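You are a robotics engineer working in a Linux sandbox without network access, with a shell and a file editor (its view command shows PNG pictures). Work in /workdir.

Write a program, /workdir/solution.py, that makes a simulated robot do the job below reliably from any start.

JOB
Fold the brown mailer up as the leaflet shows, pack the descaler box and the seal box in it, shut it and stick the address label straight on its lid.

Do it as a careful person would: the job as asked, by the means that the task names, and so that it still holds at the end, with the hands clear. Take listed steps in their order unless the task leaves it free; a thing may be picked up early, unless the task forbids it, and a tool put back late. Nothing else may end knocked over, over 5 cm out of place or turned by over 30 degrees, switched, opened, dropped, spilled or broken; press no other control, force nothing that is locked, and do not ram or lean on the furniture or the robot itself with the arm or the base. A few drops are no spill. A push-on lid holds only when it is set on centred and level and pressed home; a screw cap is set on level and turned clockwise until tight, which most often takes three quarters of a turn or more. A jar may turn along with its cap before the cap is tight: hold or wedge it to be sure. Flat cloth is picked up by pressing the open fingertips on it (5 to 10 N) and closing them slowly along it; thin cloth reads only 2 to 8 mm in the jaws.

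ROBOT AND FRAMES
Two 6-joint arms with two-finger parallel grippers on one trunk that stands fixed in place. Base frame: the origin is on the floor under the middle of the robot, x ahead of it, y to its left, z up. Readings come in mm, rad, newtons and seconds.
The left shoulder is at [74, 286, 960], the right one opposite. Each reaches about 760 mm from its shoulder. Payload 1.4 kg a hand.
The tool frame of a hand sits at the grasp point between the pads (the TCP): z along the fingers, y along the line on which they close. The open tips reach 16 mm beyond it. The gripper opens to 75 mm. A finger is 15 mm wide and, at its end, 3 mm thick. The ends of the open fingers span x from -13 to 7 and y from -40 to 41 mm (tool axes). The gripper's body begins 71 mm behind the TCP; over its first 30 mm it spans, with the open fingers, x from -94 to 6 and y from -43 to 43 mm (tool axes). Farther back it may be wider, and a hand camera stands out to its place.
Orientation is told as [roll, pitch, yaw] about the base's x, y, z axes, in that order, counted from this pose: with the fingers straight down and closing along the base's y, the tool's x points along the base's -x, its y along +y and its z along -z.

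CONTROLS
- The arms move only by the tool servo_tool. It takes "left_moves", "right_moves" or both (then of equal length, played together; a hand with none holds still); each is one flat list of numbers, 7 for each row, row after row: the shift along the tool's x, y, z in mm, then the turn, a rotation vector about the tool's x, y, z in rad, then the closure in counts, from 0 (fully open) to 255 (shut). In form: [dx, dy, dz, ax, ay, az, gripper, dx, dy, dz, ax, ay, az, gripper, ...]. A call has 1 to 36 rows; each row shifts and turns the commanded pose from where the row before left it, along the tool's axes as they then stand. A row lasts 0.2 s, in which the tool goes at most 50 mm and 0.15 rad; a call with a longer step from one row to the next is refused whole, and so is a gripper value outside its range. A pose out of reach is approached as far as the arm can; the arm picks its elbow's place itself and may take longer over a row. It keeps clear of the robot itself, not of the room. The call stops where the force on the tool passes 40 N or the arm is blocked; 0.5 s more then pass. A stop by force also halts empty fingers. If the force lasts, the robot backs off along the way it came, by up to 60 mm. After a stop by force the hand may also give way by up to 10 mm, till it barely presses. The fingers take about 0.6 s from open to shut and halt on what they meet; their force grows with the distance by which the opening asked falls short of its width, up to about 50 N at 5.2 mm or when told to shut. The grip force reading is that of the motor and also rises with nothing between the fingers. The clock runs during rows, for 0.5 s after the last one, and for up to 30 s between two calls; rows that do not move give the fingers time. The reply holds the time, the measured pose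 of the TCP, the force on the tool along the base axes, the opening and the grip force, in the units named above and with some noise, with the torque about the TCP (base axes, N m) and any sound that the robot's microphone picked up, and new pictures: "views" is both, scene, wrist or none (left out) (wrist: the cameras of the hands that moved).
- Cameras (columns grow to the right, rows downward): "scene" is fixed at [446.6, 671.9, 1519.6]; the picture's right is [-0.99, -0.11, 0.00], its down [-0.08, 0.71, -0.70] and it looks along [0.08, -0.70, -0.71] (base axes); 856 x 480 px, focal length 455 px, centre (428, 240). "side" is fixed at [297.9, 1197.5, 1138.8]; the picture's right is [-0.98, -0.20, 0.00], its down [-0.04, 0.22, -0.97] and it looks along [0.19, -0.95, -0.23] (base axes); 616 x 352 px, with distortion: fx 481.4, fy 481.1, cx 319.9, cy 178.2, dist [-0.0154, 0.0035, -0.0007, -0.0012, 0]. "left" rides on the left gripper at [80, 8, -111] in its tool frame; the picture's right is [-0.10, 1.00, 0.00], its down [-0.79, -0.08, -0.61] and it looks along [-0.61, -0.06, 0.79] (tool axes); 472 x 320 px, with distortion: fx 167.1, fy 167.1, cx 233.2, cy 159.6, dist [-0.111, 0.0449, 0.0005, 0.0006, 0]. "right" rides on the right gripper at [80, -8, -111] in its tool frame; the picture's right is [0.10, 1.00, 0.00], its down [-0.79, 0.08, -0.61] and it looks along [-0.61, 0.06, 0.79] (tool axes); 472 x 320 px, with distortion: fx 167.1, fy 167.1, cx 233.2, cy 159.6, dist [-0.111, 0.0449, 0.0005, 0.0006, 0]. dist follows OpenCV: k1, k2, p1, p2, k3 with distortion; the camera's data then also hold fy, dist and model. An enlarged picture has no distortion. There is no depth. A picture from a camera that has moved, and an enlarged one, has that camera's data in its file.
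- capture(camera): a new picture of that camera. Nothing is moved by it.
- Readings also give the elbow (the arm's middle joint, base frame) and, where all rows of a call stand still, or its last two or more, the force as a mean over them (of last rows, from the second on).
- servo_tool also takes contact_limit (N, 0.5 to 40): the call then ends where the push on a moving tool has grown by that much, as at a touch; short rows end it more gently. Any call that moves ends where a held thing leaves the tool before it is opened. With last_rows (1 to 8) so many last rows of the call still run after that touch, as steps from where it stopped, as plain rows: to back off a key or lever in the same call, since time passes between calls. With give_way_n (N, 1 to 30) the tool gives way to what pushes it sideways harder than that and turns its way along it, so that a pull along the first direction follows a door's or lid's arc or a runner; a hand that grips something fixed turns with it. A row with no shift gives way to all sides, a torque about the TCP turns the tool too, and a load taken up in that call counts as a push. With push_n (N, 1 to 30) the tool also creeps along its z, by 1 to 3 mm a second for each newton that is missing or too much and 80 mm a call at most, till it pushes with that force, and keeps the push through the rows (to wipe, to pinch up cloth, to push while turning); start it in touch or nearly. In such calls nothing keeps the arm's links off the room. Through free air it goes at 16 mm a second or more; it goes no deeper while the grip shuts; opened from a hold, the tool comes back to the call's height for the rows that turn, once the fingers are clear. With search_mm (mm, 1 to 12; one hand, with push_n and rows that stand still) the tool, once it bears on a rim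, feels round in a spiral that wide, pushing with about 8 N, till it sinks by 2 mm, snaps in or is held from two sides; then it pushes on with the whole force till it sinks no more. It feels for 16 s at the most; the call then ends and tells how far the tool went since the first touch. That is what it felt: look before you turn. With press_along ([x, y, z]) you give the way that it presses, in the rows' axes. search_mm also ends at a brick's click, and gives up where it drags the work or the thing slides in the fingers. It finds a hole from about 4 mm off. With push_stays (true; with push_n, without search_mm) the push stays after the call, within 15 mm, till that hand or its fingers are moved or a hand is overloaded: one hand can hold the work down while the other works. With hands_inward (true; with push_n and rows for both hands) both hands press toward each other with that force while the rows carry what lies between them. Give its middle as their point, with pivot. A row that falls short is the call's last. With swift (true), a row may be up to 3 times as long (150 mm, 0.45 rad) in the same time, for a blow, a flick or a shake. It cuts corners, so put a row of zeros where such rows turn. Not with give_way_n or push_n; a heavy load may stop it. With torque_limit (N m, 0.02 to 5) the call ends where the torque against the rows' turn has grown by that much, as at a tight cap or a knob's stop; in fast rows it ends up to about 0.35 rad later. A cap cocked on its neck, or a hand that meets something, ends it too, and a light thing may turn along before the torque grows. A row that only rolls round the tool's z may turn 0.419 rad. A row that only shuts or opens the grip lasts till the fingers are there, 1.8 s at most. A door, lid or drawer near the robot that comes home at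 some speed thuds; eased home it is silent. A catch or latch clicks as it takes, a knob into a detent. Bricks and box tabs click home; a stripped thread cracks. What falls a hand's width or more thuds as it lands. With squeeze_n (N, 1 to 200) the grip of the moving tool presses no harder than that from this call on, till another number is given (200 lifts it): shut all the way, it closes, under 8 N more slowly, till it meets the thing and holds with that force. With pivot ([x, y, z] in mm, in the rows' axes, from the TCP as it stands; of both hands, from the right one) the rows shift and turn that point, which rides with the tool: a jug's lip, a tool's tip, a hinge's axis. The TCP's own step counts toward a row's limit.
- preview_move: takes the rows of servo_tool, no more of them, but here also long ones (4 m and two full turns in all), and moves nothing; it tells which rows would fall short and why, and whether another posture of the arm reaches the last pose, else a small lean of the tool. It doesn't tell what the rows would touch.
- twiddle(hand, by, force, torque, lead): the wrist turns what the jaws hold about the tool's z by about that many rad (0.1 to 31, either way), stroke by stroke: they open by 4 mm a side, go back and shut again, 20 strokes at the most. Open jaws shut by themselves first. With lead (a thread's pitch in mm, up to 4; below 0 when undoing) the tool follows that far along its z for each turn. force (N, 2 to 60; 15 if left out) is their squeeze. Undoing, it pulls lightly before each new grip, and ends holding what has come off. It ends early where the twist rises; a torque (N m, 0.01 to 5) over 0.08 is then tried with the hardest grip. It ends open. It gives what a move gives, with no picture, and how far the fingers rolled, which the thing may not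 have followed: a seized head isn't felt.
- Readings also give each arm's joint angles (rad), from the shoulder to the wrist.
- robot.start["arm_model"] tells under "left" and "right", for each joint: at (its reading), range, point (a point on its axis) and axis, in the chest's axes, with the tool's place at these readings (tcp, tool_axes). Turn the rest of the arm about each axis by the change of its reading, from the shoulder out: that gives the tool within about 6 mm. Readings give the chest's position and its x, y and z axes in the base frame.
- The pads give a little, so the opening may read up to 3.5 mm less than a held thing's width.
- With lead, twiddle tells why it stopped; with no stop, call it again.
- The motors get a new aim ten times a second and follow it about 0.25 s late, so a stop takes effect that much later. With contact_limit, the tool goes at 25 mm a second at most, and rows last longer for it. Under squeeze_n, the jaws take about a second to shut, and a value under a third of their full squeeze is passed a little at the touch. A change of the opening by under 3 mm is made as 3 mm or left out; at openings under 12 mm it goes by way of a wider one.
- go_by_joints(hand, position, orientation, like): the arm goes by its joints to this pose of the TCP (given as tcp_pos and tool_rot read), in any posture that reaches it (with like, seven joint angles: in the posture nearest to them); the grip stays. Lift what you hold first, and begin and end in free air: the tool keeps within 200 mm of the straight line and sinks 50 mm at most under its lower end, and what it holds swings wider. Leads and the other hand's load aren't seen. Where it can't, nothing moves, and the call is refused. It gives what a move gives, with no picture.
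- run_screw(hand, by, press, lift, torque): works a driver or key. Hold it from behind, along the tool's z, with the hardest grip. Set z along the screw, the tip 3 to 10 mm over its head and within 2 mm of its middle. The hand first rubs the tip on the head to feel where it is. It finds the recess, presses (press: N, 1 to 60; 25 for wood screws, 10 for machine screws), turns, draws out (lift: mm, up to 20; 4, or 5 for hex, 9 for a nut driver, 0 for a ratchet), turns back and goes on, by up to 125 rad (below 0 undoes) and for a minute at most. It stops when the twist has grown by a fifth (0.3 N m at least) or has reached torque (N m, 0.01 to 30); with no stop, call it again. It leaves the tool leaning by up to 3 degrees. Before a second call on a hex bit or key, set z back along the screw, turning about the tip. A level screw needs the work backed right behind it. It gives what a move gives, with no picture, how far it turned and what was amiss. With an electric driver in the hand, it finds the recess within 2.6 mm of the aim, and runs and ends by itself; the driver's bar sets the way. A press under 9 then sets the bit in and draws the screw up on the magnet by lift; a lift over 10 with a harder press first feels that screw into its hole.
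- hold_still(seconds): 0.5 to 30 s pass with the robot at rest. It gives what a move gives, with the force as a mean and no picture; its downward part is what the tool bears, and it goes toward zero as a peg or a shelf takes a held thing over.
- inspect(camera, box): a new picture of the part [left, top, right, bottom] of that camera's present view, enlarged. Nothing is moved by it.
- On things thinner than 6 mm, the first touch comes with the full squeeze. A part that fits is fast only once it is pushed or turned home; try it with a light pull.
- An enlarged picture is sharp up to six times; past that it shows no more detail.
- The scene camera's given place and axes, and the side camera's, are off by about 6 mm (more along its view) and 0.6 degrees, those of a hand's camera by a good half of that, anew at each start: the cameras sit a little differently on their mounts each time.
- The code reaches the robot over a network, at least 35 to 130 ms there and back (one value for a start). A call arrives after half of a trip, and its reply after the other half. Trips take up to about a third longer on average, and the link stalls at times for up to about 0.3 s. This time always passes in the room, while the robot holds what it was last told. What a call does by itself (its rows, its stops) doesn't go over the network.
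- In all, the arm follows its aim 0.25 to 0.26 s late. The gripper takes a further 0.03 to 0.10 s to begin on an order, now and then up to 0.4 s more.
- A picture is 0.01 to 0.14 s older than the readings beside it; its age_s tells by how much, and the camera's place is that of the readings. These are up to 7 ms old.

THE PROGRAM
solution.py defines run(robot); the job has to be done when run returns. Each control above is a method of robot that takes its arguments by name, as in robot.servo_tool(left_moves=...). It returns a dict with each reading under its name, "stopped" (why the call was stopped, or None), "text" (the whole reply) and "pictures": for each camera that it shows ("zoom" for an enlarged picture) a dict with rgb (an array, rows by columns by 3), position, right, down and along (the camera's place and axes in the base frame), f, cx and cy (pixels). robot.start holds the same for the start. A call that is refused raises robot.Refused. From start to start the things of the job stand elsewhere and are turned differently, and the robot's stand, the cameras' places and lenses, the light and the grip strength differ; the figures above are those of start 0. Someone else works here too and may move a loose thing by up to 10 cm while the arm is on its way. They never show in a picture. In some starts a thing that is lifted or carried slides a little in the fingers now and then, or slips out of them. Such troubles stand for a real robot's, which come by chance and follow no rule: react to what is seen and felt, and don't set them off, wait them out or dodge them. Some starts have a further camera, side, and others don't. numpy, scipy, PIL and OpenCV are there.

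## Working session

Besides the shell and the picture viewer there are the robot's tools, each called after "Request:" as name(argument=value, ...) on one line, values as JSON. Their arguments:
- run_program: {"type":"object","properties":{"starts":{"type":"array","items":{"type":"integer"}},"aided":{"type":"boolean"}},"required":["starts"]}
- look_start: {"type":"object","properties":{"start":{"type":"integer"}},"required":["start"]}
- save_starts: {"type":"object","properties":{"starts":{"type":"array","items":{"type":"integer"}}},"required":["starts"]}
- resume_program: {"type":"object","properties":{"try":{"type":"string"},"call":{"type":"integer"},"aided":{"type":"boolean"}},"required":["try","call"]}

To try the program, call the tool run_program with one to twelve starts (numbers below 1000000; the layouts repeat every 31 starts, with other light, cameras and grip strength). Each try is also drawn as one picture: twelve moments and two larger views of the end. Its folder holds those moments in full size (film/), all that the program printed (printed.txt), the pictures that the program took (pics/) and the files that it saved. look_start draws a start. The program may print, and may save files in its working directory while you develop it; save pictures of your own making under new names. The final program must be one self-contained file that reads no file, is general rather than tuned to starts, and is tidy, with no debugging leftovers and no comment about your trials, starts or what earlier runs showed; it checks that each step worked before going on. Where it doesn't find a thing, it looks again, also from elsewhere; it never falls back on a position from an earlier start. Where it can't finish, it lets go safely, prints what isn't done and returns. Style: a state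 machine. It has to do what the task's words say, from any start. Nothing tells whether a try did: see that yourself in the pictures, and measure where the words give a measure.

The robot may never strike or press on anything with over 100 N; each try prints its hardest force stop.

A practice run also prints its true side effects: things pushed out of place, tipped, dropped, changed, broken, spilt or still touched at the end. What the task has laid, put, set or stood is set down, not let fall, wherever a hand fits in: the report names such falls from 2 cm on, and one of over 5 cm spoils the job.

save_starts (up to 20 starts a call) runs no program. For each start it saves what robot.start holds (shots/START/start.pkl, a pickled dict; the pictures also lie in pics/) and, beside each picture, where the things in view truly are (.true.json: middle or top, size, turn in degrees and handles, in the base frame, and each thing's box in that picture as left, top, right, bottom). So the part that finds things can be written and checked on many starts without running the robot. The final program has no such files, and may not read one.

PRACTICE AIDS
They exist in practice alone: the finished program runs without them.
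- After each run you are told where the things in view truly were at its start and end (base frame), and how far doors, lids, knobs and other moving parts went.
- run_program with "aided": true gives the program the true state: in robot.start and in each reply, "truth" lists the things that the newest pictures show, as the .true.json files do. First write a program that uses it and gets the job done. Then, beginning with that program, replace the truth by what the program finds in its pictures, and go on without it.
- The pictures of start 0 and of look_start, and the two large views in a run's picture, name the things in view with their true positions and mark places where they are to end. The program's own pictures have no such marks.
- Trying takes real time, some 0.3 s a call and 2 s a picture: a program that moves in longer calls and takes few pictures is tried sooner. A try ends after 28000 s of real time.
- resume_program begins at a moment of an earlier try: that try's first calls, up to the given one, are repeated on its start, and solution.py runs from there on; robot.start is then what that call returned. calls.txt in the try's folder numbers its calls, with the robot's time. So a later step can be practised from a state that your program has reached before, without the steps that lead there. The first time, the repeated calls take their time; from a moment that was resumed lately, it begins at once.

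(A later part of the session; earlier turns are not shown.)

```bash
cd /workdir; cat src/mailer.py src/cameras.py
```

```text
from geometry import *

# ---------------------------------------------------------------- the mailer
# Its own axes: u to its right, v toward its lid, from the middle of its floor.

CARD = 3.0
WALL = 63.0
HALF_DEPTH, HALF_WIDTH, EAR_HINGE, WING_HINGE = 61.5, 98.3, 94.8, 87.0
LID_HINGE, FLAP_HINGE, FLAP_EDGE, SIDE_EDGE = 124.4, 244.6, 303.0, 230.3
SIGN = {"left": -1, "right": 1}


def symmetric(half):
    return half + [(-u, v) for u, v in half[::-1]]


def panel_table():
    """name: (parent, a point of the hinge, the way in which the panel lies from it, corners)"""
    ear = [(EAR_HINGE, 64.5), (149, 64.5), (153, 68.5), (153, 106), (129, 120), (EAR_HINGE, 122)]
    wing = [(WING_HINGE, 128), (100, 131), (115, 140), (130, 158), (142, 178), (142, 220), (WING_HINGE, 238)]
    panels = {
        "floor": (None, (0, 0), Y, symmetric([(HALF_WIDTH, -HALF_DEPTH), (HALF_WIDTH, HALF_DEPTH)])),
        "front": ("floor", (0, -HALF_DEPTH), -Y, symmetric([(95, -LID_HINGE), (95, -HALF_DEPTH)])),
        "back": ("floor", (0, HALF_DEPTH), Y, symmetric([(95, HALF_DEPTH), (95, LID_HINGE)])),
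        "lid": ("back", (0, LID_HINGE), Y, symmetric([(88, LID_HINGE), (88, FLAP_HINGE)])),
        "flap": ("lid", (0, FLAP_HINGE), Y, symmetric([(83, FLAP_HINGE), (83, 283), (77, 297), (63, FLAP_EDGE)])),
    }
    for side, s in SIGN.items():
        for name, parent, hinge, corners in (
                ("front ear", "front", EAR_HINGE, [(u, -v) for u, v in ear[::-1]]),
                ("back ear", "back", EAR_HINGE, ear),
                ("wing", "lid", WING_HINGE, wing),
                ("outer", "floor", HALF_WIDTH, [(HALF_WIDTH, -63), (161.4, -63), (161.4, 63), (HALF_WIDTH, 63)]),
                ("rim", f"{side} outer", 161.4, [(161.4, -59), (168.2, -59), (168.2, 59), (161.4, 59)]),
                ("inner", f"{side} rim", 168.2, [(168.2, -59), (230, -56), (230, 56), (168.2, 59)])):
            panels[f"{side} {name}"] = parent, (s * hinge, 0), s * X, [(s * u, v) for u, v in corners[::s]]
    return panels


PANELS = panel_table()


def crease_length(panel):
    _, _, outward, corners = PANELS[panel]
    return np.ptp(np.array(corners) @ np.cross(outward, Z)[:2])


def panel_poses(angles):
    """For each panel the turn and shift that take its points from the flat blank to the folded mailer."""
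    poses = {}
    for name, (parent, hinge, outward, _) in PANELS.items():
        turn, shift = poses.get(parent, (np.eye(3), np.zeros(3)))
        fold, pivot = about(np.cross(outward, Z), angles.get(name, 0.0)), vec(*hinge, CARD / 2)
        poses[name] = turn @ fold, shift + turn @ (pivot - fold @ pivot)
    return poses


def blank_outline(step=3.0):
    """Points on the flat blank's upper edge, and the way along the edge (card on the left) at each."""
    lines = [[(11, -124.4), (95, -124.4)], [(95, -122), (129, -120), (153, -106), (153, -68.5)],
             [(168.2, -59), (230, -56), (230, -48)], [(230, -17), (230, 17)], [(230, 48), (230, 56), (168.2, 59)],
             [(153, 68.5), (153, 106), (129, 120), (105, 121.4)], [(115, 140), (130, 158), (142, 178), (142, 220), (90, 237)],
             [(83, 247), (83, 283), (77, 297), (63, 303), (0, 303)]]
    points, ways = [], []
    for line in lines + [[(-u, v) for u, v in line[::-1]] for line in lines]:
        for a, b in zip(line, line[1:]):
            a, b = vec(*a, CARD), vec(*b, CARD)
            count = max(1, int(np.linalg.norm(b - a) / step))
            points += [a + (b - a) * (i + 0.5) / count for i in range(count)]
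            ways += [unit(b - a)] * count
    return np.array(points), np.array(ways)
from arms import *
from mailer import *

# ---------------------------------------------------------------- cameras


class Camera:
    """A picture and the place from which it was taken."""

    def __init__(self, picture):
        self.image = picture["rgb"].astype(np.float32)
        self.position = vec(*picture["position"])
        u, _, vt = np.linalg.svd(np.array([picture["right"], picture["down"], picture["along"]], float).T)
        self.axes = u @ vt
        self.focal = vec(picture["f"], picture.get("fy", picture["f"]))
        self.centre = vec(picture["cx"], picture["cy"]) - 0.5
        self.lens = np.zeros(5) if picture.get("dist") is None else vec(*picture["dist"])

    def placed(self, position, axes):
        other = object.__new__(Camera)
        vars(other).update(vars(self), position=position, axes=axes)
        return other

    def moved(self, change, pivot):
        turn = rotation(change[3:])
        return self.placed(pivot + turn @ (self.position - pivot) + change[:3], turn @ self.axes)

    def project(self, points):
        local = (points - self.position) @ self.axes
        depth = np.maximum(local[..., 2], 1e-3)
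        x, y = local[..., 0] / depth, local[..., 1] / depth
        k1, k2, p1, p2, _ = self.lens
        r = np.minimum(x * x + y * y, 9)
        k = 1 + k1 * r + k2 * r * r
        return np.stack([x * k + 2 * p1 * x * y + p2 * (r + 2 * x * x),
                         y * k + p1 * (r + 2 * y * y) + 2 * p2 * x * y], -1) * self.focal + self.centre

    def shows(self, pixels, border=3):
        return ((pixels > border) & (pixels < vec(*self.image.shape[1::-1]) - 1 - border)).all(-1)

    def normals(self, points, ways):
        """Pixels of edge points, and the picture's direction to the right of the way along the edge."""
        pixels = self.project(points)
        normals = (self.project(points + 0.1 * ways) - pixels)[:, ::-1] * [-1, 1]
        return pixels, normals / (np.linalg.norm(normals, axis=1, keepdims=True) + 1e-9)

    def warmth(self):
        return self.image[..., 0] - self.image[..., 2]

    def card(self):
        """How much each pixel looks like brown card: about 1 on card, 0 on the table and on dark things."""
        red, green, blue = cv2.GaussianBlur(self.image, (0, 0), 1).transpose(2, 0, 1)
        tint = (red - blue) / (red + green + blue + 30)
        browns = tint[(tint > 0.1) & (tint < 0.25)]
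        level = np.percentile(browns, 70) if browns.size > 300 else 0.16
        return np.clip((tint - level + 0.1) / 0.05, 0, 1)

    def filled(self, image):
        """An image of this camera with its fine dark print closed over."""
        return cv2.morphologyEx(image, cv2.MORPH_CLOSE, np.ones((5, 5)))

    def blue(self):
        red, green, blue = self.image.transpose(2, 0, 1)
        return (self.filled((blue - (red + green) / 2) / (red + green + blue + 30)) - 0.025) / 0.09

    def yellow(self):
        red, green, blue = self.image.transpose(2, 0, 1)
        return (self.filled((np.minimum(red, green) - blue) / (red + green + blue + 30)) - 0.12) / 0.1

    def white(self):
        least = self.filled(self.image.min(2))
        return (least / np.percentile(least, 99.8) - 0.4) / 0.5

    def black(self):
        return np.clip((0.55 - self.image.max(2) / np.percentile(self.image.min(2), 99.8)) / 0.12, 0, 1)

    def dark(self, grow=3):
        value = cv2.GaussianBlur(self.image.max(2), (0, 0), 1)
        return cv2.dilate(np.uint8(value < 0.42 * np.percentile(value, 85)), np.ones((2 * grow + 1,) * 2)) > 0


def sample(image, pixels):
    return map_coordinates(image, [pixels[..., 1], pixels[..., 0]], order=1, mode="nearest")


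def find_edges(image, pixels, normals, reach):
    """Along each normal, the place where the image falls most steeply, and how steeply."""
    steps = np.arange(-reach - 2, reach + 2.01, 0.5)
    line = pixels[:, None] + steps[:, None] * normals[:, None]
    beside = (normals[:, ::-1] * [1, -1])[:, None]
    fall = -2 * gaussian_filter1d(sum(sample(image, line + k * beside) for k in (-1, 0, 1)) / 3, 1.6, axis=1, order=1)
    best, rows = 4 + np.argmax(fall[:, 4:-4], 1), np.arange(len(pixels))
    a, b, c = (fall[rows, best + k] for k in (-1, 0, 1))
    offsets = steps[best] + 0.5 * np.clip(0.5 * (a - c) / np.minimum(a - 2 * b + c, -1e-6), -1, 1)
    return pixels + offsets[:, None] * normals, b


def fit_camera(camera, image, points, ways, pivot, spread, reaches, hidden):
    """The change of the camera's pose that lays known edges on those in the image, its covariance, and the share found."""
    change = np.zeros(6)
    for reach in reaches:
        pixels, normals = camera.moved(change, pivot).normals(points, ways)
        seen = camera.shows(pixels) & (sample(hidden, pixels) == 0)
        if seen.sum() < 40:
            return None
        edges, fall = find_edges(image, pixels[seen], normals[seen], reach)
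        clear = fall > 0.3 * np.percentile(fall, 75)
        used, edges, normals = points[seen][clear], edges[clear], normals[seen][clear]

        def misfit(x):
            return np.r_[((camera.moved(x, pivot).project(used) - edges) * normals).sum(1), 0.3 * x / spread]

        fit = least_squares(misfit, change, loss="cauchy", f_scale=max(0.3, reach / 6), x_scale=spread)
        change = fit.x
    return change, 0.25 * np.linalg.inv(fit.jac.T @ fit.jac), (abs(fit.fun[:-6]) < 0.6).sum() / seen.sum()


def on_table(camera, image, left, far, size, step, height=TABLE):
    """The image as seen from above: rows run toward the robot from x = far, columns to its right from y = left."""
    rows, columns = np.mgrid[:size[0], :size[1]]
    pixels = camera.project(np.stack([far - rows * step, left - columns * step, np.full(size, height)], -1)).astype(np.float32)
    return cv2.remap(image, pixels[..., 0], pixels[..., 1], cv2.INTER_LINEAR)


def match_shape(camera, votes, shape, surround, height, region, step, yaws):
    """How well and where, on a level, polygons best cover the votes for them while their surround covers those against.
    The surround is a polygon, or a ring of that width; the region is the least and the greatest x and y."""
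    half = int((np.linalg.norm(np.vstack(shape), axis=1).max() + np.linalg.norm(np.atleast_2d(surround), axis=1).max()) / step)
    (near, right), (far, left) = np.array(region) + vec(-1, 1)[:, None] * half * step
    level = on_table(camera, votes, left, far, (int((far - near) / step), int((left - right) / step)), step, height)

    def drawn(polygons, yaw):
        canvas = np.zeros((2 * half + 1,) * 2, np.float32)
        for corners in polygons:
            cv2.fillPoly(canvas, [np.int32(np.round(half - (np.array(corners) @ about(Z, yaw)[:2, :2].T)[:, ::-1] / step))], 1)
        return canvas

    best = (-1, None)
    for yaw in yaws:
        inside = drawn(shape, yaw)
        around = drawn([surround], yaw) if np.ndim(surround) else cv2.dilate(inside, np.ones((2 * int(surround / step) + 1,) * 2))
        around *= 1 - inside
        _, score, _, (column, row) = cv2.minMaxLoc(cv2.matchTemplate(level, inside / inside.sum() - around / around.sum(), cv2.TM_CCORR))
        if score > best[0]:
            best = score, Frame(far - (row + half) * step, left - (column + half) * step, yaw, height)
    return best


def find_blank(camera):
    """Where the flat blank lies, and how well its shape matches (about 1 at best)."""
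    score, place = match_shape(camera, camera.card(), [corners for *_, corners in PANELS.values()], 20, TABLE,
                               ((100, -300), (800, 700)), 5.0, range(-180, 180, 3))
    points, ways = blank_outline()
    for reach in (5, 3, 2):
        pixels, normals = camera.normals(place(points), ways @ place.axes.T)
        edges, fall = find_edges(camera.warmth(), pixels, normals, reach)
        clear = camera.shows(pixels) & (fall > 0.3 * np.percentile(fall, 75))
        place = place.moved(*least_squares(lambda x: ((camera.project(place.moved(*x)(points)) - edges) * normals).sum(1)[clear],
                                           np.zeros(3), loss="soft_l1").x)
    return place, score


# ---------------------------------------------------------------- calibration against the flat blank

CAMERA_PLACE = {"left": vec(80.3, 7.8, -111.6), "right": vec(80.3, -7.8, -110.5)}
CAMERA_AXES = {side: np.array([[0.0973 * s, 0.9953, 0], [-0.7871, 0.0769 * s, -0.6121], [-0.6092, 0.0596 * s, 0.7908]]).T
               for side, s in SIGN.items()}
FINGER_INSIDE = [(3, 37.5, 14.5), (-4, 37.5, 15.1), (-13, 37.5, 7.1), (-22, 37.5, -5.2), (-33, 37.5, -23.2), (-44, 37.5, -39.6)]
FINGER_OUTSIDE = [(7, 54.0, -38), (7, 48.4, -25), (7, 43.4, -12), (7, 41.9, -3), (7, 40.5, 5), (7, 38.8, 13)]
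ERROR_SPREAD = vec(0.025, 0.015, 0.015, 0.04, 0.04, 0.04, 10, 2, 3, 0.008, 0.008, 0.6, 0.6, 0.8, 0.004, 0.004, 0.004)


def in_hand(camera, side, mount):
    """A hand's camera in the axes of its tool."""
    return camera.placed(CAMERA_PLACE[side], CAMERA_AXES[side]).moved(mount, TIP)


def joints_of_picture(arm, camera):
    axes = camera.axes @ CAMERA_AXES[arm.side].T
    return arm.bent(arm_joints(arm.side, camera.position - axes @ CAMERA_PLACE[arm.side], axes))


def true_camera(arm, camera, joints, errors):
    position, axes = arm.pose_at(joints, errors)
    local = in_hand(camera, arm.side, errors[11:])
    return camera.placed(position + axes @ local.position, axes @ local.axes)


def hand_mask(camera, gap):
    """The pixels that a hand hides from its own camera, which is given in the tool's axes."""
    mask = np.zeros(camera.image.shape[:2], np.uint8)
    parts = [[(x, y, z) for x in (-94, 8) for y in (-46, 46) for z in (-101, -62)],
             [(x, y, z) for x in (-72, -14) for y in (-30, 30) for z in (-135, -100)]]
    for s in (-1, 1):
        parts.append([(x, s * (gap / 2 + y), z) for x, z, thick in ((7, 16, 3), (-7, 16, 3), (7, -55, 27), (-60, -40, 20), (7, -75, 27))
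                      for y in (0, thick)])
    for part in parts:
        cv2.fillConvexPoly(mask, cv2.convexHull(np.int32(camera.project(np.array(part, float)).round())), 1)
    return cv2.dilate(mask, np.ones((7, 7)))


def fit_mount(side, camera):
    """How the camera sits on its hand, from the outline of the open fingers."""
    points, ways = [], []
    for line in map(np.array, (FINGER_INSIDE, FINGER_OUTSIDE)):
        for outline in (line[::-1], line * [1, -1, 1]):
            for a, b in zip(outline, outline[1:]):
                points += [a + (b - a) * t for t in (0.125, 0.375, 0.625, 0.875)]
                ways += [unit(b - a)] * 4
    fit = fit_camera(in_hand(camera, side, np.zeros(6)), -camera.image.mean(2), np.array(points), -np.array(ways), TIP,
                     vec(3, 3, 4, 0.006, 0.006, 0.006), (9, 6, 4, 2, 2), np.zeros(camera.image.shape[:2], np.uint8))
    return fit[0] if fit and fit[2] > 0.7 else None


def locate_camera(camera, place, hidden, pivot):
    """Where a hand's camera truly is, from the flat blank in its picture: that pose and its covariance."""
    points, ways = blank_outline()
    points, ways = place(points), ways @ place.axes.T
    card, hidden = cv2.GaussianBlur(camera.card(), (0, 0), 2), np.uint8(hidden | camera.dark())
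    best = (-np.inf, None)
    for pan in np.radians(np.arange(-9, 9.1, 1.5)):
        for tilt in np.radians(np.arange(-9, 9.1, 1.5)):
            trial = camera.placed(camera.position, camera.axes @ rotation([tilt, pan, 0]))
            pixels, normals = trial.normals(points, ways)
            seen = camera.shows(pixels) & (sample(hidden, pixels) == 0)
            score = (sample(card, pixels - 5 * normals) - sample(card, pixels + 5 * normals))[seen].sum()
            best = max(best, (score, trial), key=lambda pair: pair[0])
    fit = fit_camera(best[1], camera.warmth(), points, ways, pivot, vec(10, 10, 10, 0.05, 0.05, 0.05), (12, 8, 5, 3, 2), hidden)
    return (best[1].moved(fit[0], pivot), fit[1]) if fit and fit[2] > 0.6 else None


def fit_arms(hands, sightings, mounts, place):
    """Sets the arms' errors so that they explain the sightings, each a camera's pose in the blank's axes.
    Returns where the blank then lies, and what remains unexplained of each sighting in mm."""
    slack = np.diag(vec(0.5, 0.5, 0.5, 0.002, 0.002, 0.002) ** 2)
    weights = [np.linalg.inv(np.linalg.cholesky(covariance + slack)) for *_, covariance in sightings]
    expected = np.concatenate([np.r_[np.zeros(11), mounts[side]] for side in mounts] + [np.zeros(3)])
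    spread = np.r_[np.tile(ERROR_SPREAD, len(mounts)), 100, 100, 10]

    def misses(x):
        errors, blank = dict(zip(mounts, x[:-3].reshape(-1, 17))), place.moved(*x[-3:])
        for side, joints, pivot, seen, _ in sightings:
            model = true_camera(hands[side], seen, joints, errors[side])
            turn = blank.axes.T @ model.axes @ seen.axes.T
            shift = blank.local(model.position) + turn @ (pivot - seen.position) - pivot
            yield np.r_[blank.axes @ shift, blank.axes @ rotation_vector(turn)]

    start = np.concatenate([np.r_[hands[side].errors[:11], mounts[side]] for side in mounts] + [np.zeros(3)])
    x = least_squares(lambda x: np.concatenate([w @ miss for w, miss in zip(weights, misses(x))] + [(x - expected) / spread]),
                      start, x_scale=spread, loss="soft_l1", f_scale=2.5, ftol=1e-4).x
    for side, errors in zip(mounts, x[:-3].reshape(-1, 17)):
        hands[side].errors = errors
    return place.moved(*x[-3:]), np.array([np.linalg.norm(miss[:3]) for miss in misses(x)])
```

```bash
cd /workdir; cat src/seeing.py
```

```text
from cameras import *

# ---------------------------------------------------------------- seeing the folded mailer


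def panel_edges(step=4.0):
    """For each panel, points round the edge of both its faces, and the way along the edge at each."""
    edges = {}
    for name, (*_, corners) in PANELS.items():
        points, ways = [], []
        for a, b in zip(corners, corners[1:] + corners[:1]):
            a, b = vec(*a, 0), vec(*b, 0)
            count = max(1, int(np.linalg.norm(b - a) / step))
            points += [a + (b - a) * (i + 0.5) / count for i in range(count)]
            ways += [unit(b - a)] * count
        edges[name] = np.vstack([points, points + CARD * Z]), np.vstack([ways, ways])
    return edges


def panel_rings():
    """Each panel's outline, with enough points on it to bend in a wide lens."""
    return {name: np.array([vec(*a, CARD / 2) + vec(*np.subtract(b, a), 0) * t
                            for a, b in zip(corners, corners[1:] + corners[:1]) for t in (0, 0.25, 0.5, 0.75)])
            for name, (*_, corners) in PANELS.items()}


def panel_grids(step=14.0):
    """Points spread over each panel."""
    grid = np.mgrid[-240:240:step, -130:310:step].reshape(2, -1).T
    return {name: np.vstack([RINGS[name]] + [vec(*p, CARD / 2) for p in grid if cv2.pointPolygonTest(np.float32(corners), p, False) > 0])
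            for name, (*_, corners) in PANELS.items()}


EDGES, RINGS = panel_edges(), panel_rings()
GRIDS = panel_grids()


class Mailer:
    """Where the mailer lies and how far each of its creases is folded, in degrees."""

    def __init__(self, place, angles=()):
        self.place, self.angles = place, {**dict.fromkeys(PANELS, 0.0), **dict(angles)}

    def changed(self, change, names):
        return Mailer(self.place.moved(*change[:3]), {**self.angles, **{n: self.angles[n] + d for n, d in zip(names, change[3:])}})

    def folded(self, angles, place=None):
        return Mailer(place or self.place, {**self.angles, **angles})

    def gripping(self, panel, spot, skew, gap=0.0, flat_side=None):
        """The goal with a spot of a panel between the pads. The fingers point toward its crease and along skew;
        unless told otherwise, their flat side faces away from skew."""
        turn, shift = self.poses()[panel]
        axes = tool_axes(skew - PANELS[panel][2], -skew if flat_side is None else flat_side)
        return Goal(turn @ vec(*spot, CARD / 2) + shift, turn @ axes, gap, np.zeros(3))

    def poses(self):
        return {name: (self.place.axes @ turn, self.place(shift)) for name, (turn, shift) in panel_poses(self.angles).items()}

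    def point(self, panel, u, v, w=CARD / 2):
        turn, shift = self.poses()[panel]
        return turn @ vec(u, v, w) + shift

    def edges(self):
        poses = self.poses()
        return (np.vstack([EDGES[name][0] @ turn.T + shift for name, (turn, shift) in poses.items()]),
                np.vstack([EDGES[name][1] @ turn.T for name, (turn, _) in poses.items()]))

    def spheres(self):
        points = np.vstack([GRIDS[name] @ turn.T + shift for name, (turn, shift) in self.poses().items()])
        return np.c_[points, np.full(len(points), 3.0)]

    def faces(self, finely=False):
        return [(RINGS[name] + w * Z) @ turn.T + shift for name, (turn, shift) in self.poses().items()
                for w in ((-CARD / 2, CARD / 2) if finely else (0,))]

    def looks(self, view):
        """How much each pixel looks like this thing, the image in which its edges show, and the pixels that tell nothing."""
        return view.camera.card(), view.camera.warmth(), view.hidden | view.camera.dark(2)


class Block:
    """A carton or the label: its size, its colour, and where the middle of its top lies."""

    def __init__(self, name, size, colour=None, place=None):
        self.name, self.size, self.colour, self.place = name, vec(*size), colour, place
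        self.outline = np.array([(1, 1), (-1, 1), (-1, -1), (1, -1)]) * self.size[:2] / 2

    def at(self, place):
        return Block(self.name, self.size, self.colour, place)

    def changed(self, change, names):
        return self.at(self.place.moved(*change[:3]).raised(change[3:].sum()))

    def lines(self, count):
        top, share = np.c_[self.outline, np.zeros(4)], np.linspace(0, 1, count, endpoint=False)[:, None]
        bottom = top - self.size[2] * Z
        ends = [*zip(top, np.roll(top, -1, 0)), *zip(bottom, np.roll(bottom, -1, 0)), *zip(top, bottom)]
        return [self.place(a + (b - a) * share) for a, b in ends[:12 if self.size[2] else 4]]

    def edges(self):
        lines = [line[2:-1:1 if k < 8 else 3] for k, line in enumerate(self.lines(20))]
        return np.vstack(lines), np.vstack([np.tile(unit(line[1] - line[0]), (len(line), 1)) for line in lines])

    def faces(self, finely=False):
        top = np.vstack(self.lines(4)[:4])
        return [top - depth * self.place.axes[:, 2] for depth in np.linspace(0, self.size[2], 1 + int(self.size[2] / 2))]

    def gaps(self, spheres):
        beyond = abs(self.place.local(spheres[:, :3]) + self.size[2] / 2 * Z) - self.size / 2
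        return np.linalg.norm(np.maximum(beyond, 0), axis=1) + np.minimum(beyond.max(1), 0) - spheres[:, 3]

    def looks(self, view):
        tint = self.colour(view.camera)
        return np.clip(tint, 0, 1), tint, view.hidden

    def search(self, view, region, height, stand=None):
        """How well this thing matches at best in a view, and the thing in that place; it may lie on a dark stand of a given outline."""
        likeness, _, hidden = self.looks(view)
        against = 1 - likeness if stand is None else view.camera.black()
        score, place = match_shape(view.camera, np.float32((likeness - against) / 2 * (hidden == 0)), [self.outline],
                                   12 if stand is None else stand, height, region, 3.0, range(-180, 0 if stand is None else 180, 6))
        return score, self.at(place)


def silhouette(thing, camera, scale, finely=False):
    mask = np.zeros([int(n * scale) for n in camera.image.shape[:2]], np.uint8)
    for face in thing.faces(finely):
        cv2.fillPoly(mask, [np.int32(np.clip((camera.project(face) + 0.5) * scale - 0.5, -4000, 4000) * 16)], 1, shift=4)
    return mask


class View:
    """A camera in its true place, and which of its pixels the robot hides."""

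    def __init__(self, camera, hidden):
        self.camera, self.hidden = camera, np.uint8(hidden)


def cover_best(sights, thing, doubts, drift):
    """Moves a thing and what is doubtful of its shape, step by smaller step, till its silhouette covers its colour best."""
    names, ballots = list(doubts), []
    spread = vec(drift, drift, drift / 2.5, *doubts.values())
    change = np.zeros(len(spread))
    for camera, likeness, _, hidden in sights:
        scale = (200 if isinstance(thing, Mailer) else 470) / camera.image.shape[1]
        size = [int(n * scale) for n in camera.image.shape[1::-1]]
        ballots.append((camera, scale, cv2.resize((likeness - 0.5) * (hidden == 0), size, interpolation=cv2.INTER_AREA)))

    def merit(x):
        moved = thing.changed(x, names)
        return sum((votes * silhouette(moved, camera, scale)).sum() for camera, scale, votes in ballots) - 2 * ((x / spread) ** 2).sum()

    best = merit(change)
    for size in (1, 0.5, 0.25, 0.25, 0.12):
        for k in range(len(spread)):
            for trial in [change + np.eye(len(spread))[k] * spread[k] * size * t for t in (-2, -1, -0.5, 0.5, 1, 2)]:
                score = merit(trial)
                if score > best:
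                    best, change = score, trial
    return change, spread


def fit_thing(views, thing, doubts, drift=8.0):
    """The thing as the views show it, the share of its outline found, and how sure each doubtful measure now is."""
    names, sights = list(doubts), [(view.camera, *thing.looks(view)) for view in views]
    change, spread = cover_best(sights, thing, doubts, drift)
    for reach in (6, 4, 3, 2):
        guess, found, expected = thing.changed(change, names), [], 0
        points, ways = guess.edges()
        for camera, likeness, image, hidden in sights:
            cover = silhouette(guess, camera, 2.0, True)
            pixels, normals = camera.normals(points, ways)
            normals *= np.where(sample(cover, 2 * (pixels + 3 * normals) + 0.5) > 0, -1, 1)[:, None]
            covered = [sample(cover, 2 * (pixels + k * normals) + 0.5) > 0 for k in (-3, 0.9, 2, 4)]
            seen = covered[0] & ~np.any(covered[1:], 0) & camera.shows(pixels) & (sample(hidden, pixels) == 0)
            if seen.sum() > 10:
                edges, fall = find_edges(image, pixels[seen], normals[seen], reach)
                clear = (fall > 0.2 * np.percentile(fall, 75)) & (sample(likeness, edges - 3 * normals[seen]) > 0.2)
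                found.append((camera, np.flatnonzero(seen)[clear], edges[clear], normals[seen][clear]))
                expected += seen.sum()
        if not found:
            return thing, 0.0, doubts

        def misfit(x):
            points = thing.changed(x, names).edges()[0]
            return np.concatenate([((camera.project(points[used]) - edges) * normals).sum(1)
                                   for camera, used, edges, normals in found] + [x / spread])

        fit = least_squares(misfit, change, loss="cauchy", f_scale=max(0.7, reach / 4), x_scale=spread, ftol=1e-4)
        change = fit.x
    sure = 2 * np.sqrt(np.diag(np.linalg.pinv(fit.jac.T @ fit.jac)))[3:]
    return thing.changed(change, names), (abs(fit.fun[:-len(spread)]) < 1.5).sum() / expected, dict(zip(names, sure))


class Eyes:
    """Takes pictures and puts their cameras in their true places."""

    def __init__(self, hands):
        self.hands, self.robot = hands, hands.robot
        self.scene = Camera(self.robot.start["pictures"]["scene"])
        self.scene_error = np.zeros(6), self.scene.position

    def picture(self, name):
        return Camera(self.robot.capture(camera=name)["pictures"][name])

    def share_hidden(self, spheres):
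        """How much of the table the spheres hide from the scene camera."""
        rays = np.mgrid[220:700:30, -400:500:30, TABLE:TABLE + 1].reshape(3, -1).T - self.scene.position
        rays /= np.linalg.norm(rays, axis=1, keepdims=True)
        centres = spheres[:, :3] - self.scene.position
        return ((centres**2).sum(1) - (rays @ centres.T) ** 2 < (spheres[:, 3] + 15) ** 2).any(1).mean()

    def robot_mask(self, camera, sides):
        mask = np.zeros(camera.image.shape[:2], np.uint8)
        for arm in (self.hands[side] for side in sides):
            for sphere in arm_spheres(arm.side, arm.joints + arm.errors[:6], arm.gap):
                centre = sphere[:3] + arm.errors[6:9]
                depth = (centre - camera.position) @ camera.axes[:, 2]
                if depth > 1.5 * sphere[3]:
                    radius = (sphere[3] + 5) / depth * camera.focal[0] + 2
                    cv2.circle(mask, [int(v) for v in camera.project(centre)], int(radius), 1, -1)
        return mask

    def hand_view(self, side):
        arm, camera = self.hands[side], self.picture(side)
        true = true_camera(arm, camera, joints_of_picture(arm, camera), arm.errors)
        hidden = hand_mask(in_hand(camera, side, arm.errors[11:]), arm.gap) | self.robot_mask(true, set(SIGN) - {side})
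        return View(true, hidden)

    def scene_view(self, centre=None, half=300.0):
        if centre is None:
            camera = self.picture("scene")
        else:
            given = self.scene.moved(*self.scene_error)
            pixels = given.project(centre + half * np.array([X, -X, Y, -Y, 0.8 * Z]))
            size = vec(*self.scene.image.shape[1::-1])
            box = np.r_[np.clip(pixels.min(0), 0, size - 40), np.clip(pixels.max(0), 40, size)]
            camera = Camera(self.robot.inspect(camera="scene", box=[int(v) for v in box])["pictures"]["zoom"])
        camera = camera.moved(*self.scene_error)
        return View(camera, self.robot_mask(camera, SIGN))
```

```bash
cd /workdir; cat src/skills.py
```

```text
from seeing import *

# ---------------------------------------------------------------- what both hands know how to do

CREASE_MOMENT = 0.9  # N mm for each mm of a crease's length
LEAFLET_FOOT = vec(660, -10)  # the leaflet's easel takes up the table beyond this corner
U, V = X, Y
OTHER = {"left": "right", "right": "left"}
DETOURS = sorted((vec(aside, -lift, fold, lift - fold, 0, 0) for aside in (0, 0.3, 0.6) for lift in (0, 0.15, 0.3, 0.5, 0.75)
                  for fold in (0, 0.35, -0.3)), key=np.linalg.norm)


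def leaning(along_u, along_v, flat_side):
    """Axes of a hand whose fingers point down and by so many degrees along u and v."""
    return tool_axes(vec(np.tan(np.radians(along_u)), np.tan(np.radians(along_v)), -1), flat_side)


def touching(point, axes, direction, gap=0.0, force=0.0, finger=None):
    """The goal in which the foremost part of the fingertips, or of the one on that side, meets a point and pushes."""
    sides = (-1, 1) if finger is None else (np.sign(axes[:, 1] @ finger),)
    corners = np.array([(x, s * (gap / 2 + y), TIP[2]) for x in (-7, 7) for s in sides for y in (0, 3)])
    lead = corners @ axes.T @ direction
    weights = np.exp(lead - lead.max())
    return Goal(point, axes, gap, weights @ corners / weights.sum(), force * direction)


class Skills:
    def __init__(self, robot):
        self.hands = Hands(robot)
        self.eyes = Eyes(self.hands)
        self.mailer, self.held, self.at_work, self.calibrated = None, None, (), False
        self.parking = {side: min((vec(-SIGN[side] * heading, 0.0, 1.65, 1.35, np.pi / 2, 0) for heading in (0.8, 1.2, 1.6, 2.0)),
                                  key=lambda joints: self.eyes.share_hidden(arm_spheres(side, joints, OPEN))) for side in SIGN}

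    def clearance(self, side, joints, gap, things):
        """The least distance of an arm from the robot, the table, the things on the board and the spheres given."""
        spheres = self.hands[side].spheres(joints, gap)
        beside_board = np.hypot(np.maximum(spheres[:, 1] - 30, 0), np.maximum(spheres[:, 2] - TABLE - 90, 0))
        return min(gap_to_trunk(spheres), gap_between(spheres, things),
                   (np.minimum(spheres[:, 2] - TABLE, beside_board) - spheres[:, 3]).min())

    def in_the_way(self, side):
        return np.vstack([self.hands[OTHER[side]].spheres()] + ([self.mailer.spheres()] if self.mailer else []))

    def room(self, side, goals, blocks=(), things=None):
        """The least room of an arm in any of the goals: to its limits, at 100 mm a radian, and to the robot, table, blocks and spheres."""
        arm, least = self.hands[side], np.inf
        for goal in goals:
            joints = arm.joints_for(goal)
            miss = np.linalg.norm(arm.goal_at(joints).position - goal.position)
            least = min(least, 100 * min(joint_room(joints) - 0.06, np.sin(joints[4]) - 0.15) - miss)
            if least < 0:
                break
            spheres = arm.spheres(joints, goal.gap)
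            thick = spheres[spheres[:, 3] > 11]
            before_leaflet = np.maximum(LEAFLET_FOOT[0] + (thick[:, 2] - TABLE) / 2 - thick[:, 0], LEAFLET_FOOT[1] - thick[:, 1])
            least = min(least, gap_to_trunk(spheres) - 10, (np.minimum(thick[:, 2] - TABLE, before_leaflet) - thick[:, 3]).min(),
                        np.inf if things is None else gap_between(spheres, things) - 10,
                        *(block.gaps(thick).min() for block in blocks))
        return least

    def lookout(self, side, target, distance, unlike=None):
        """Takes a hand to where its camera sees a point from above, if told so from another side than before; gives that view."""
        ray, things, choices = about(Y, -12) @ Z, self.in_the_way(side), []
        for heading in range(0, 360, 30):
            for slant, bearing in [(0, 0)] + [(slant, bearing) for slant in (15, 30, 45) for bearing in range(0, 360, 45)]:
                tilt = about(vec(*polar(bearing), 0), slant)
                axes = tilt @ tool_axes(-Z, vec(*polar(heading), 0)) @ about(Y, 12)
                goal = Goal(target - distance * axes @ ray, axes, OPEN, CAMERA_PLACE[side])
                room = self.room(side, [goal])
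                if room > 5:
                    room = min(room, self.clearance(side, self.hands[side].joints_for(goal), OPEN, things) - 15)
                novelty = 0 if unlike is None else min(30, np.degrees(np.arccos(np.clip(-tilt[:, 2] @ unit(target - unlike), -1, 1))))
                choices.append((min(room, 25) - slant / 3 + novelty / 2 - 100 * (room < 5), goal))
        merit, goal = max(choices, key=lambda choice: choice[0])
        if merit < -50:
            raise Trouble(f"the {side} hand cannot look at {target.round()}")
        self.swing(side, goal.held_at(TIP))
        self.hands.wait()
        return self.eyes.hand_view(side)

    def swing(self, side, goal):
        """Takes a hand through free air, by way of the joints, with the least detour that keeps it clear."""
        arm, things = self.hands[side], self.in_the_way(side)
        start, end, share = arm.joints_for(arm.goal), arm.joints_for(goal), np.linspace(0, 1, 13)[:, None]
        gap, best = max(arm.gap, goal.gap), (-np.inf, None)
        for detour in DETOURS:
            path = start + (end - start) * share + np.sin(np.pi * share) * detour * [-SIGN[side], 1, 1, 1, 1, 1]
            path[1:-1] = np.clip(path[1:-1], JOINT_LOW + 0.08, JOINT_HIGH - 0.08)
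            gaps = np.array([self.clearance(side, joints, gap, things) for joints in path])
            spare = (gaps - np.minimum(20, np.minimum(gaps[0] + 60 * share, gaps[-1] + 60 * (1 - share))[:, 0] - 3)).min()
            best = max(best, (spare, path), key=lambda pair: pair[0])
            if spare >= 0:
                break
        arm.trim = np.zeros(6)
        count = 2 if abs(end - start).max() < 0.9 else 1
        self.hands.move(speed=240, turn=42, **{side: [arm.goal_at(joints, gap=goal.gap) for joints in best[1][count:-1:count]] + [goal]})

    def park(self, *sides):
        for side in sides:
            if not self.parked(side):
                self.swing(side, self.hands[side].goal_at(self.parking[side], gap=0 if self.hands[side].loaded else OPEN))

    def parked(self, side):
        return abs(self.hands[side].joints - self.parking[side]).max() < 0.2

    def look(self, doubts=(), drift=8.0, least=0.2):
        """Measures where the mailer lies, and the creases in doubt, with every camera that may see it."""
        views = [self.eyes.scene_view(self.mailer.place(0, 30, 0), 300)] + [self.eyes.hand_view(side) for side in SIGN if not self.parked(side)]
        mailer, share, sure = fit_thing(views, self.mailer, dict(doubts), drift)
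        self.note_look(views, mailer, share, sure)
        if share < least:
            raise Trouble("the mailer does not look as it should")
        self.mailer = mailer
        if self.held:
            self.note_hold(*self.held[:2])

    def lies_at(self, spot, within):
        return np.linalg.norm(self.mailer.place.origin - spot.origin) < within

    def note_hold(self, side, spot):
        """Notes where a spot of the floor, and the mailer's heading, lie in the hand that holds it."""
        position, axes = self.hands[side].pose()
        self.held = side, spot, (self.mailer.place(spot) - position) @ axes, self.mailer.place.axes[:, 0] @ axes

    def follow(self):
        """Takes the mailer's place from the hand that holds it."""
        side, spot, point, heading = self.held
        position, axes = self.hands[side].pose()
        yaw = self.mailer.place.yaw + wrap(np.degrees(np.arctan2(*(axes @ heading)[1::-1])) - self.mailer.place.yaw)
        self.mailer.place = Frame(*(position + axes @ point - about(Z, yaw) @ spot)[:2], yaw)

    def pin(self, side, point, axes, force=14.0, gap=0.0, above=90.0):
        """Presses the fingertips down on a point."""
        hands, goal = self.hands, touching(point, axes, -Z, gap, force)
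        free = goal.but(force=(0, 0, 0))
        self.swing(side, free.shifted(above * unit(Z - axes[:, 2])))
        hands.move(speed=100, **{side: free.shifted(6 * Z)})
        hands.settle(side, within=2)
        hands.move(speed=50, **{side: goal})

    def drag(self, side, target):
        """Draws the mailer along with the hand that pins it."""
        arm, place = self.hands[side], self.mailer.place
        pinned = arm.goal.shifted(target - place.origin)
        self.hands.move(speed=80, **{side: [arm.goal.but(force=-6 * Z), pinned.but(force=2.6 * unit(target - place.origin) - 6 * Z)]})
        self.hands.settle(side, pressed=[Z], within=2)
        self.hands.move(**{side: pinned})
        self.mailer.place = Frame(*target[:2], place.yaw)

    def lift_off(self, side, way=None):
        """Takes the strain off an arm, sideways first, and draws the hand back."""
        arm = self.hands[side]
        free = Goal(*arm.pose(), arm.goal.gap, np.zeros(3)).held_at(arm.goal.at)
        way = 90 * unit(Z - free.axes[:, 2]) if way is None else way
        arm.trim = np.zeros(6)
        self.hands.move(speed=100, **{side: [free.but(force=Z * min(0, arm.goal.force[2]))] * 2 + [free, free.shifted(way)]})

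    def let_go(self, side, gap=36, way=None):
        """Takes the strain off an arm, opens its fingers and draws it back: the way given, or else up and away."""
        arm = self.hands[side]
        free = Goal(*arm.pose(), arm.goal.gap, np.zeros(3))
        ways = [78 * unit(Z - free.axes[:, 2]), -70 * free.axes[:, 2], 60 * unit(SHOULDER[side] + 300 * Z - free.point), 0 * Z]
        way = next(way for way in ways if arm.reaches(free.shifted(way)) or way is ways[-1]) if way is None else way
        arm.trim, arm.holding = np.zeros(6), arm.loaded
        self.hands.move(speed=80, **{side: free})
        self.hands.move(dwell=2, **{side: free.but(gap=gap)})
        self.hands.move(**{side: free.shifted(way, gap=gap)})

    def release(self):
        """The hand that holds the mailer lets it go."""
        held, self.held = self.held, None
        if held:
            self.let_go(held[0])

    def clear_hands(self):
        """Both hands let go of the mailer and go to rest; what one carries, it keeps."""
        for side, arm in self.hands.arms.items():
            if not self.parked(side) and not (self.held and self.held[0] == side):
                self.let_go(side, 0 if arm.loaded else min(OPEN, arm.gap + 24))
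        self.release()
        self.park("left", "right")

    def scoop(self, side, panel, edge, axes, degrees, push, gap=OPEN, follow=1.0, curl=0.0):
        """Lifts a panel off the table: the pad of one open finger presses against its edge and rises with it."""
        hands, place = self.hands, self.mailer.place
        _, hinge, outward, _ = PANELS[panel]
        hinge = place(*(vec(*edge) - outward[:2] * ((vec(*edge) - hinge) @ outward[:2])), CARD / 2)
        outward = place.axes @ outward
        lowest = touching(hinge, axes, -Z, gap).at
        at = vec(lowest[0], np.sign(axes[:, 1] @ outward) * gap / 2, TIP[2])
        goal = Goal(place(*edge, max(0, (axes @ (at - lowest))[2])), axes, gap, at)
        beside = goal.shifted(7 * outward)
        self.swing(side, beside.shifted(60 * unit(Z - axes[:, 2])))
        hands.move(speed=100, **{side: beside.shifted(8 * Z)})
        hands.settle(side, within=1.5)
        hands.move(speed=40, **{side: [beside.but(force=-3 * Z), goal.but(force=-3 * Z - push * outward)]})
        self.show("on edge", side)
        lift, crease = CREASE_MOMENT * crease_length(panel) / np.linalg.norm(goal.point - hinge), np.cross(outward, Z)
        path = []
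        for angle in np.linspace(0, degrees, 7)[1:]:
            turn = about(crease, angle)
            point = hinge + turn @ (goal.point - hinge) * (1 - curl * (angle / degrees) ** 2)
            force = turn @ ((1 + lift * min(1, angle / 15)) * Z - push * outward)
            path.append(goal.but(point=point, axes=about(crease, follow * angle) @ axes, force=force))
        hands.move(speed=200, turn=42, **{side: path})
        self.show("scooped", side)
        eased = hands[side].goal.but(force=(0, 0, 0))
        hands.move(speed=60, **{side: [eased, eased.shifted(turn @ (25 * outward + 10 * Z))]})

    def pushing(self, panel, spot, axes, angle, gap=0.0, off=0.0, finger=None):
        """The goal in which the fingertips hold a panel at an angle by a spot on its underside, or stand off from it."""
        _, hinge, outward, _ = PANELS[panel]
        turn, shift = Mailer(self.mailer.place, {**self.mailer.angles, panel: angle}).poses()[panel]
        force = 0.0 if off else CREASE_MOMENT * crease_length(panel) / ((vec(*spot) - hinge) @ outward[:2])
        return touching(turn @ vec(*spot, -off) + shift, axes, turn[:, 2], gap, force, finger)

    def calibration_goals(self, side, count):
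        """Postures, as unlike each other as can be, from which the hand's camera sees the blank."""
        arm, place, choices = self.hands[side], self.mailer.place, []
        dice = np.random.default_rng(0)
        for _ in range(100000):
            if len(choices) == 150:
                break
            point = place(dice.uniform(-170, 130), dice.uniform(-170, 200), dice.uniform(45, 130))
            axes = rotation(vec(dice.uniform(-0.9, 0.9), dice.uniform(-0.8, 0.3), 0)) @ about(Z, dice.uniform(-150, 150)) @ tool_axes(-Z, -X)
            goal = Goal(point, axes, OPEN)
            eye, look = goal.position + axes @ CAMERA_PLACE[side], axes @ CAMERA_AXES[side][:, 2]
            if look[2] > -0.55 or np.linalg.norm(eye + look * (TABLE - eye[2]) / look[2] - place(0, 50, 0)) > 150:
                continue
            joints = arm.joints_for(goal)
            spheres = arm_spheres(side, joints, OPEN)
            floor = TABLE + np.where(spheres[:, 1] < 90, 115, 35)
            if joint_room(joints) > 0.15 and gap_to_trunk(spheres) > 30 and (spheres[:, 2] - spheres[:, 3] > floor).all():
                choices.append((joints, goal))
        weight = vec(2, 1.5, 1, 1, 1.3, 0.5)
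        chosen = [min(choices, key=lambda choice: abs(choice[0][4] - np.pi / 2) + abs(choice[0][5]) - 2 * joint_room(choice[0]))]
        while len(chosen) < count:
            chosen.append(max(choices, key=lambda choice: min(np.linalg.norm((choice[0] - c[0]) * weight) for c in chosen)))
        return [chosen[0][1]] + [goal for _, goal in sorted(chosen[1:], key=lambda choice: choice[0][5])]

    def calibrate(self):
        """Measures the arms' and the cameras' errors against the flat blank."""
        hands, eyes = self.hands, self.eyes
        eyes.scene_error = np.zeros(6), eyes.scene.position
        for side in SIGN:
            hands[side].errors = np.zeros_like(hands[side].errors)
        scene = eyes.scene_view(self.mailer.place(0, 70, 0), 330)
        in_scene, _ = find_blank(scene.camera)
        place, sightings, mounts = in_scene, [], {}
        self.mailer = Mailer(place)
        for side in SIGN:
            arm, shots = hands[side], []
            goals = self.calibration_goals(side, 11)
            for goal in goals:
                self.swing(side, goal)
                hands.wait()
                camera = eyes.picture(side)
                shots.append((camera, joints_of_picture(arm, camera)))
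            self.park(side)
            brightest = shots[0][0].placed(np.zeros(3), np.eye(3))
            brightest.image = np.percentile([camera.image for camera, _ in shots], 75, axis=0)
            mounts[side] = fit_mount(side, brightest)
            if mounts[side] is None:
                raise Trouble(f"the {side} hand's fingers were not seen")
            hidden = hand_mask(in_hand(brightest, side, mounts[side]), OPEN)
            for camera, joints in shots:
                pivot = arm.pose_at(joints, arm.errors)[0]
                found = locate_camera(true_camera(arm, camera, joints, arm.errors), place, hidden, pivot)
                if found:
                    seen = found[0].placed(place.local(found[0].position), place.axes.T @ found[0].axes)
                    sightings.append((side, joints, place.local(pivot), seen, found[1]))
                    place, misses = fit_arms(hands, sightings, mounts, place)
            if sum(sighting[0] == side for sighting in sightings) < 7 or np.median(misses) > 2.5:
                raise Trouble(f"the {side} arm could not be measured against the blank")
        pivot, (after, _) = in_scene.origin, find_blank(eyes.scene_view(in_scene(0, 70, 0), 330).camera)
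        if np.linalg.norm(after.origin - pivot) > 6 or abs(after.yaw - in_scene.yaw) > 2:
            raise Trouble("the mailer was moved while the arms were measured")
        rough = np.r_[place.origin - pivot, 0, 0, np.radians(place.yaw - in_scene.yaw)]
        points, ways = blank_outline()
        moved = scene.camera.moved(rough, pivot)
        fit = fit_camera(moved, moved.warmth(), place(points), ways @ place.axes.T, place.origin,
                         vec(3, 3, 10, 0.012, 0.012, 0.005), (6, 4, 3, 2), scene.hidden | moved.dark(2))
        true, given = moved.moved(fit[0], place.origin), eyes.scene
        eyes.scene_error = np.r_[true.position - given.position, rotation_vector(true.axes @ scene.camera.axes.T @ rotation(eyes.scene_error[0][3:]))], given.position
        self.mailer, self.calibrated = Mailer(place), True
```

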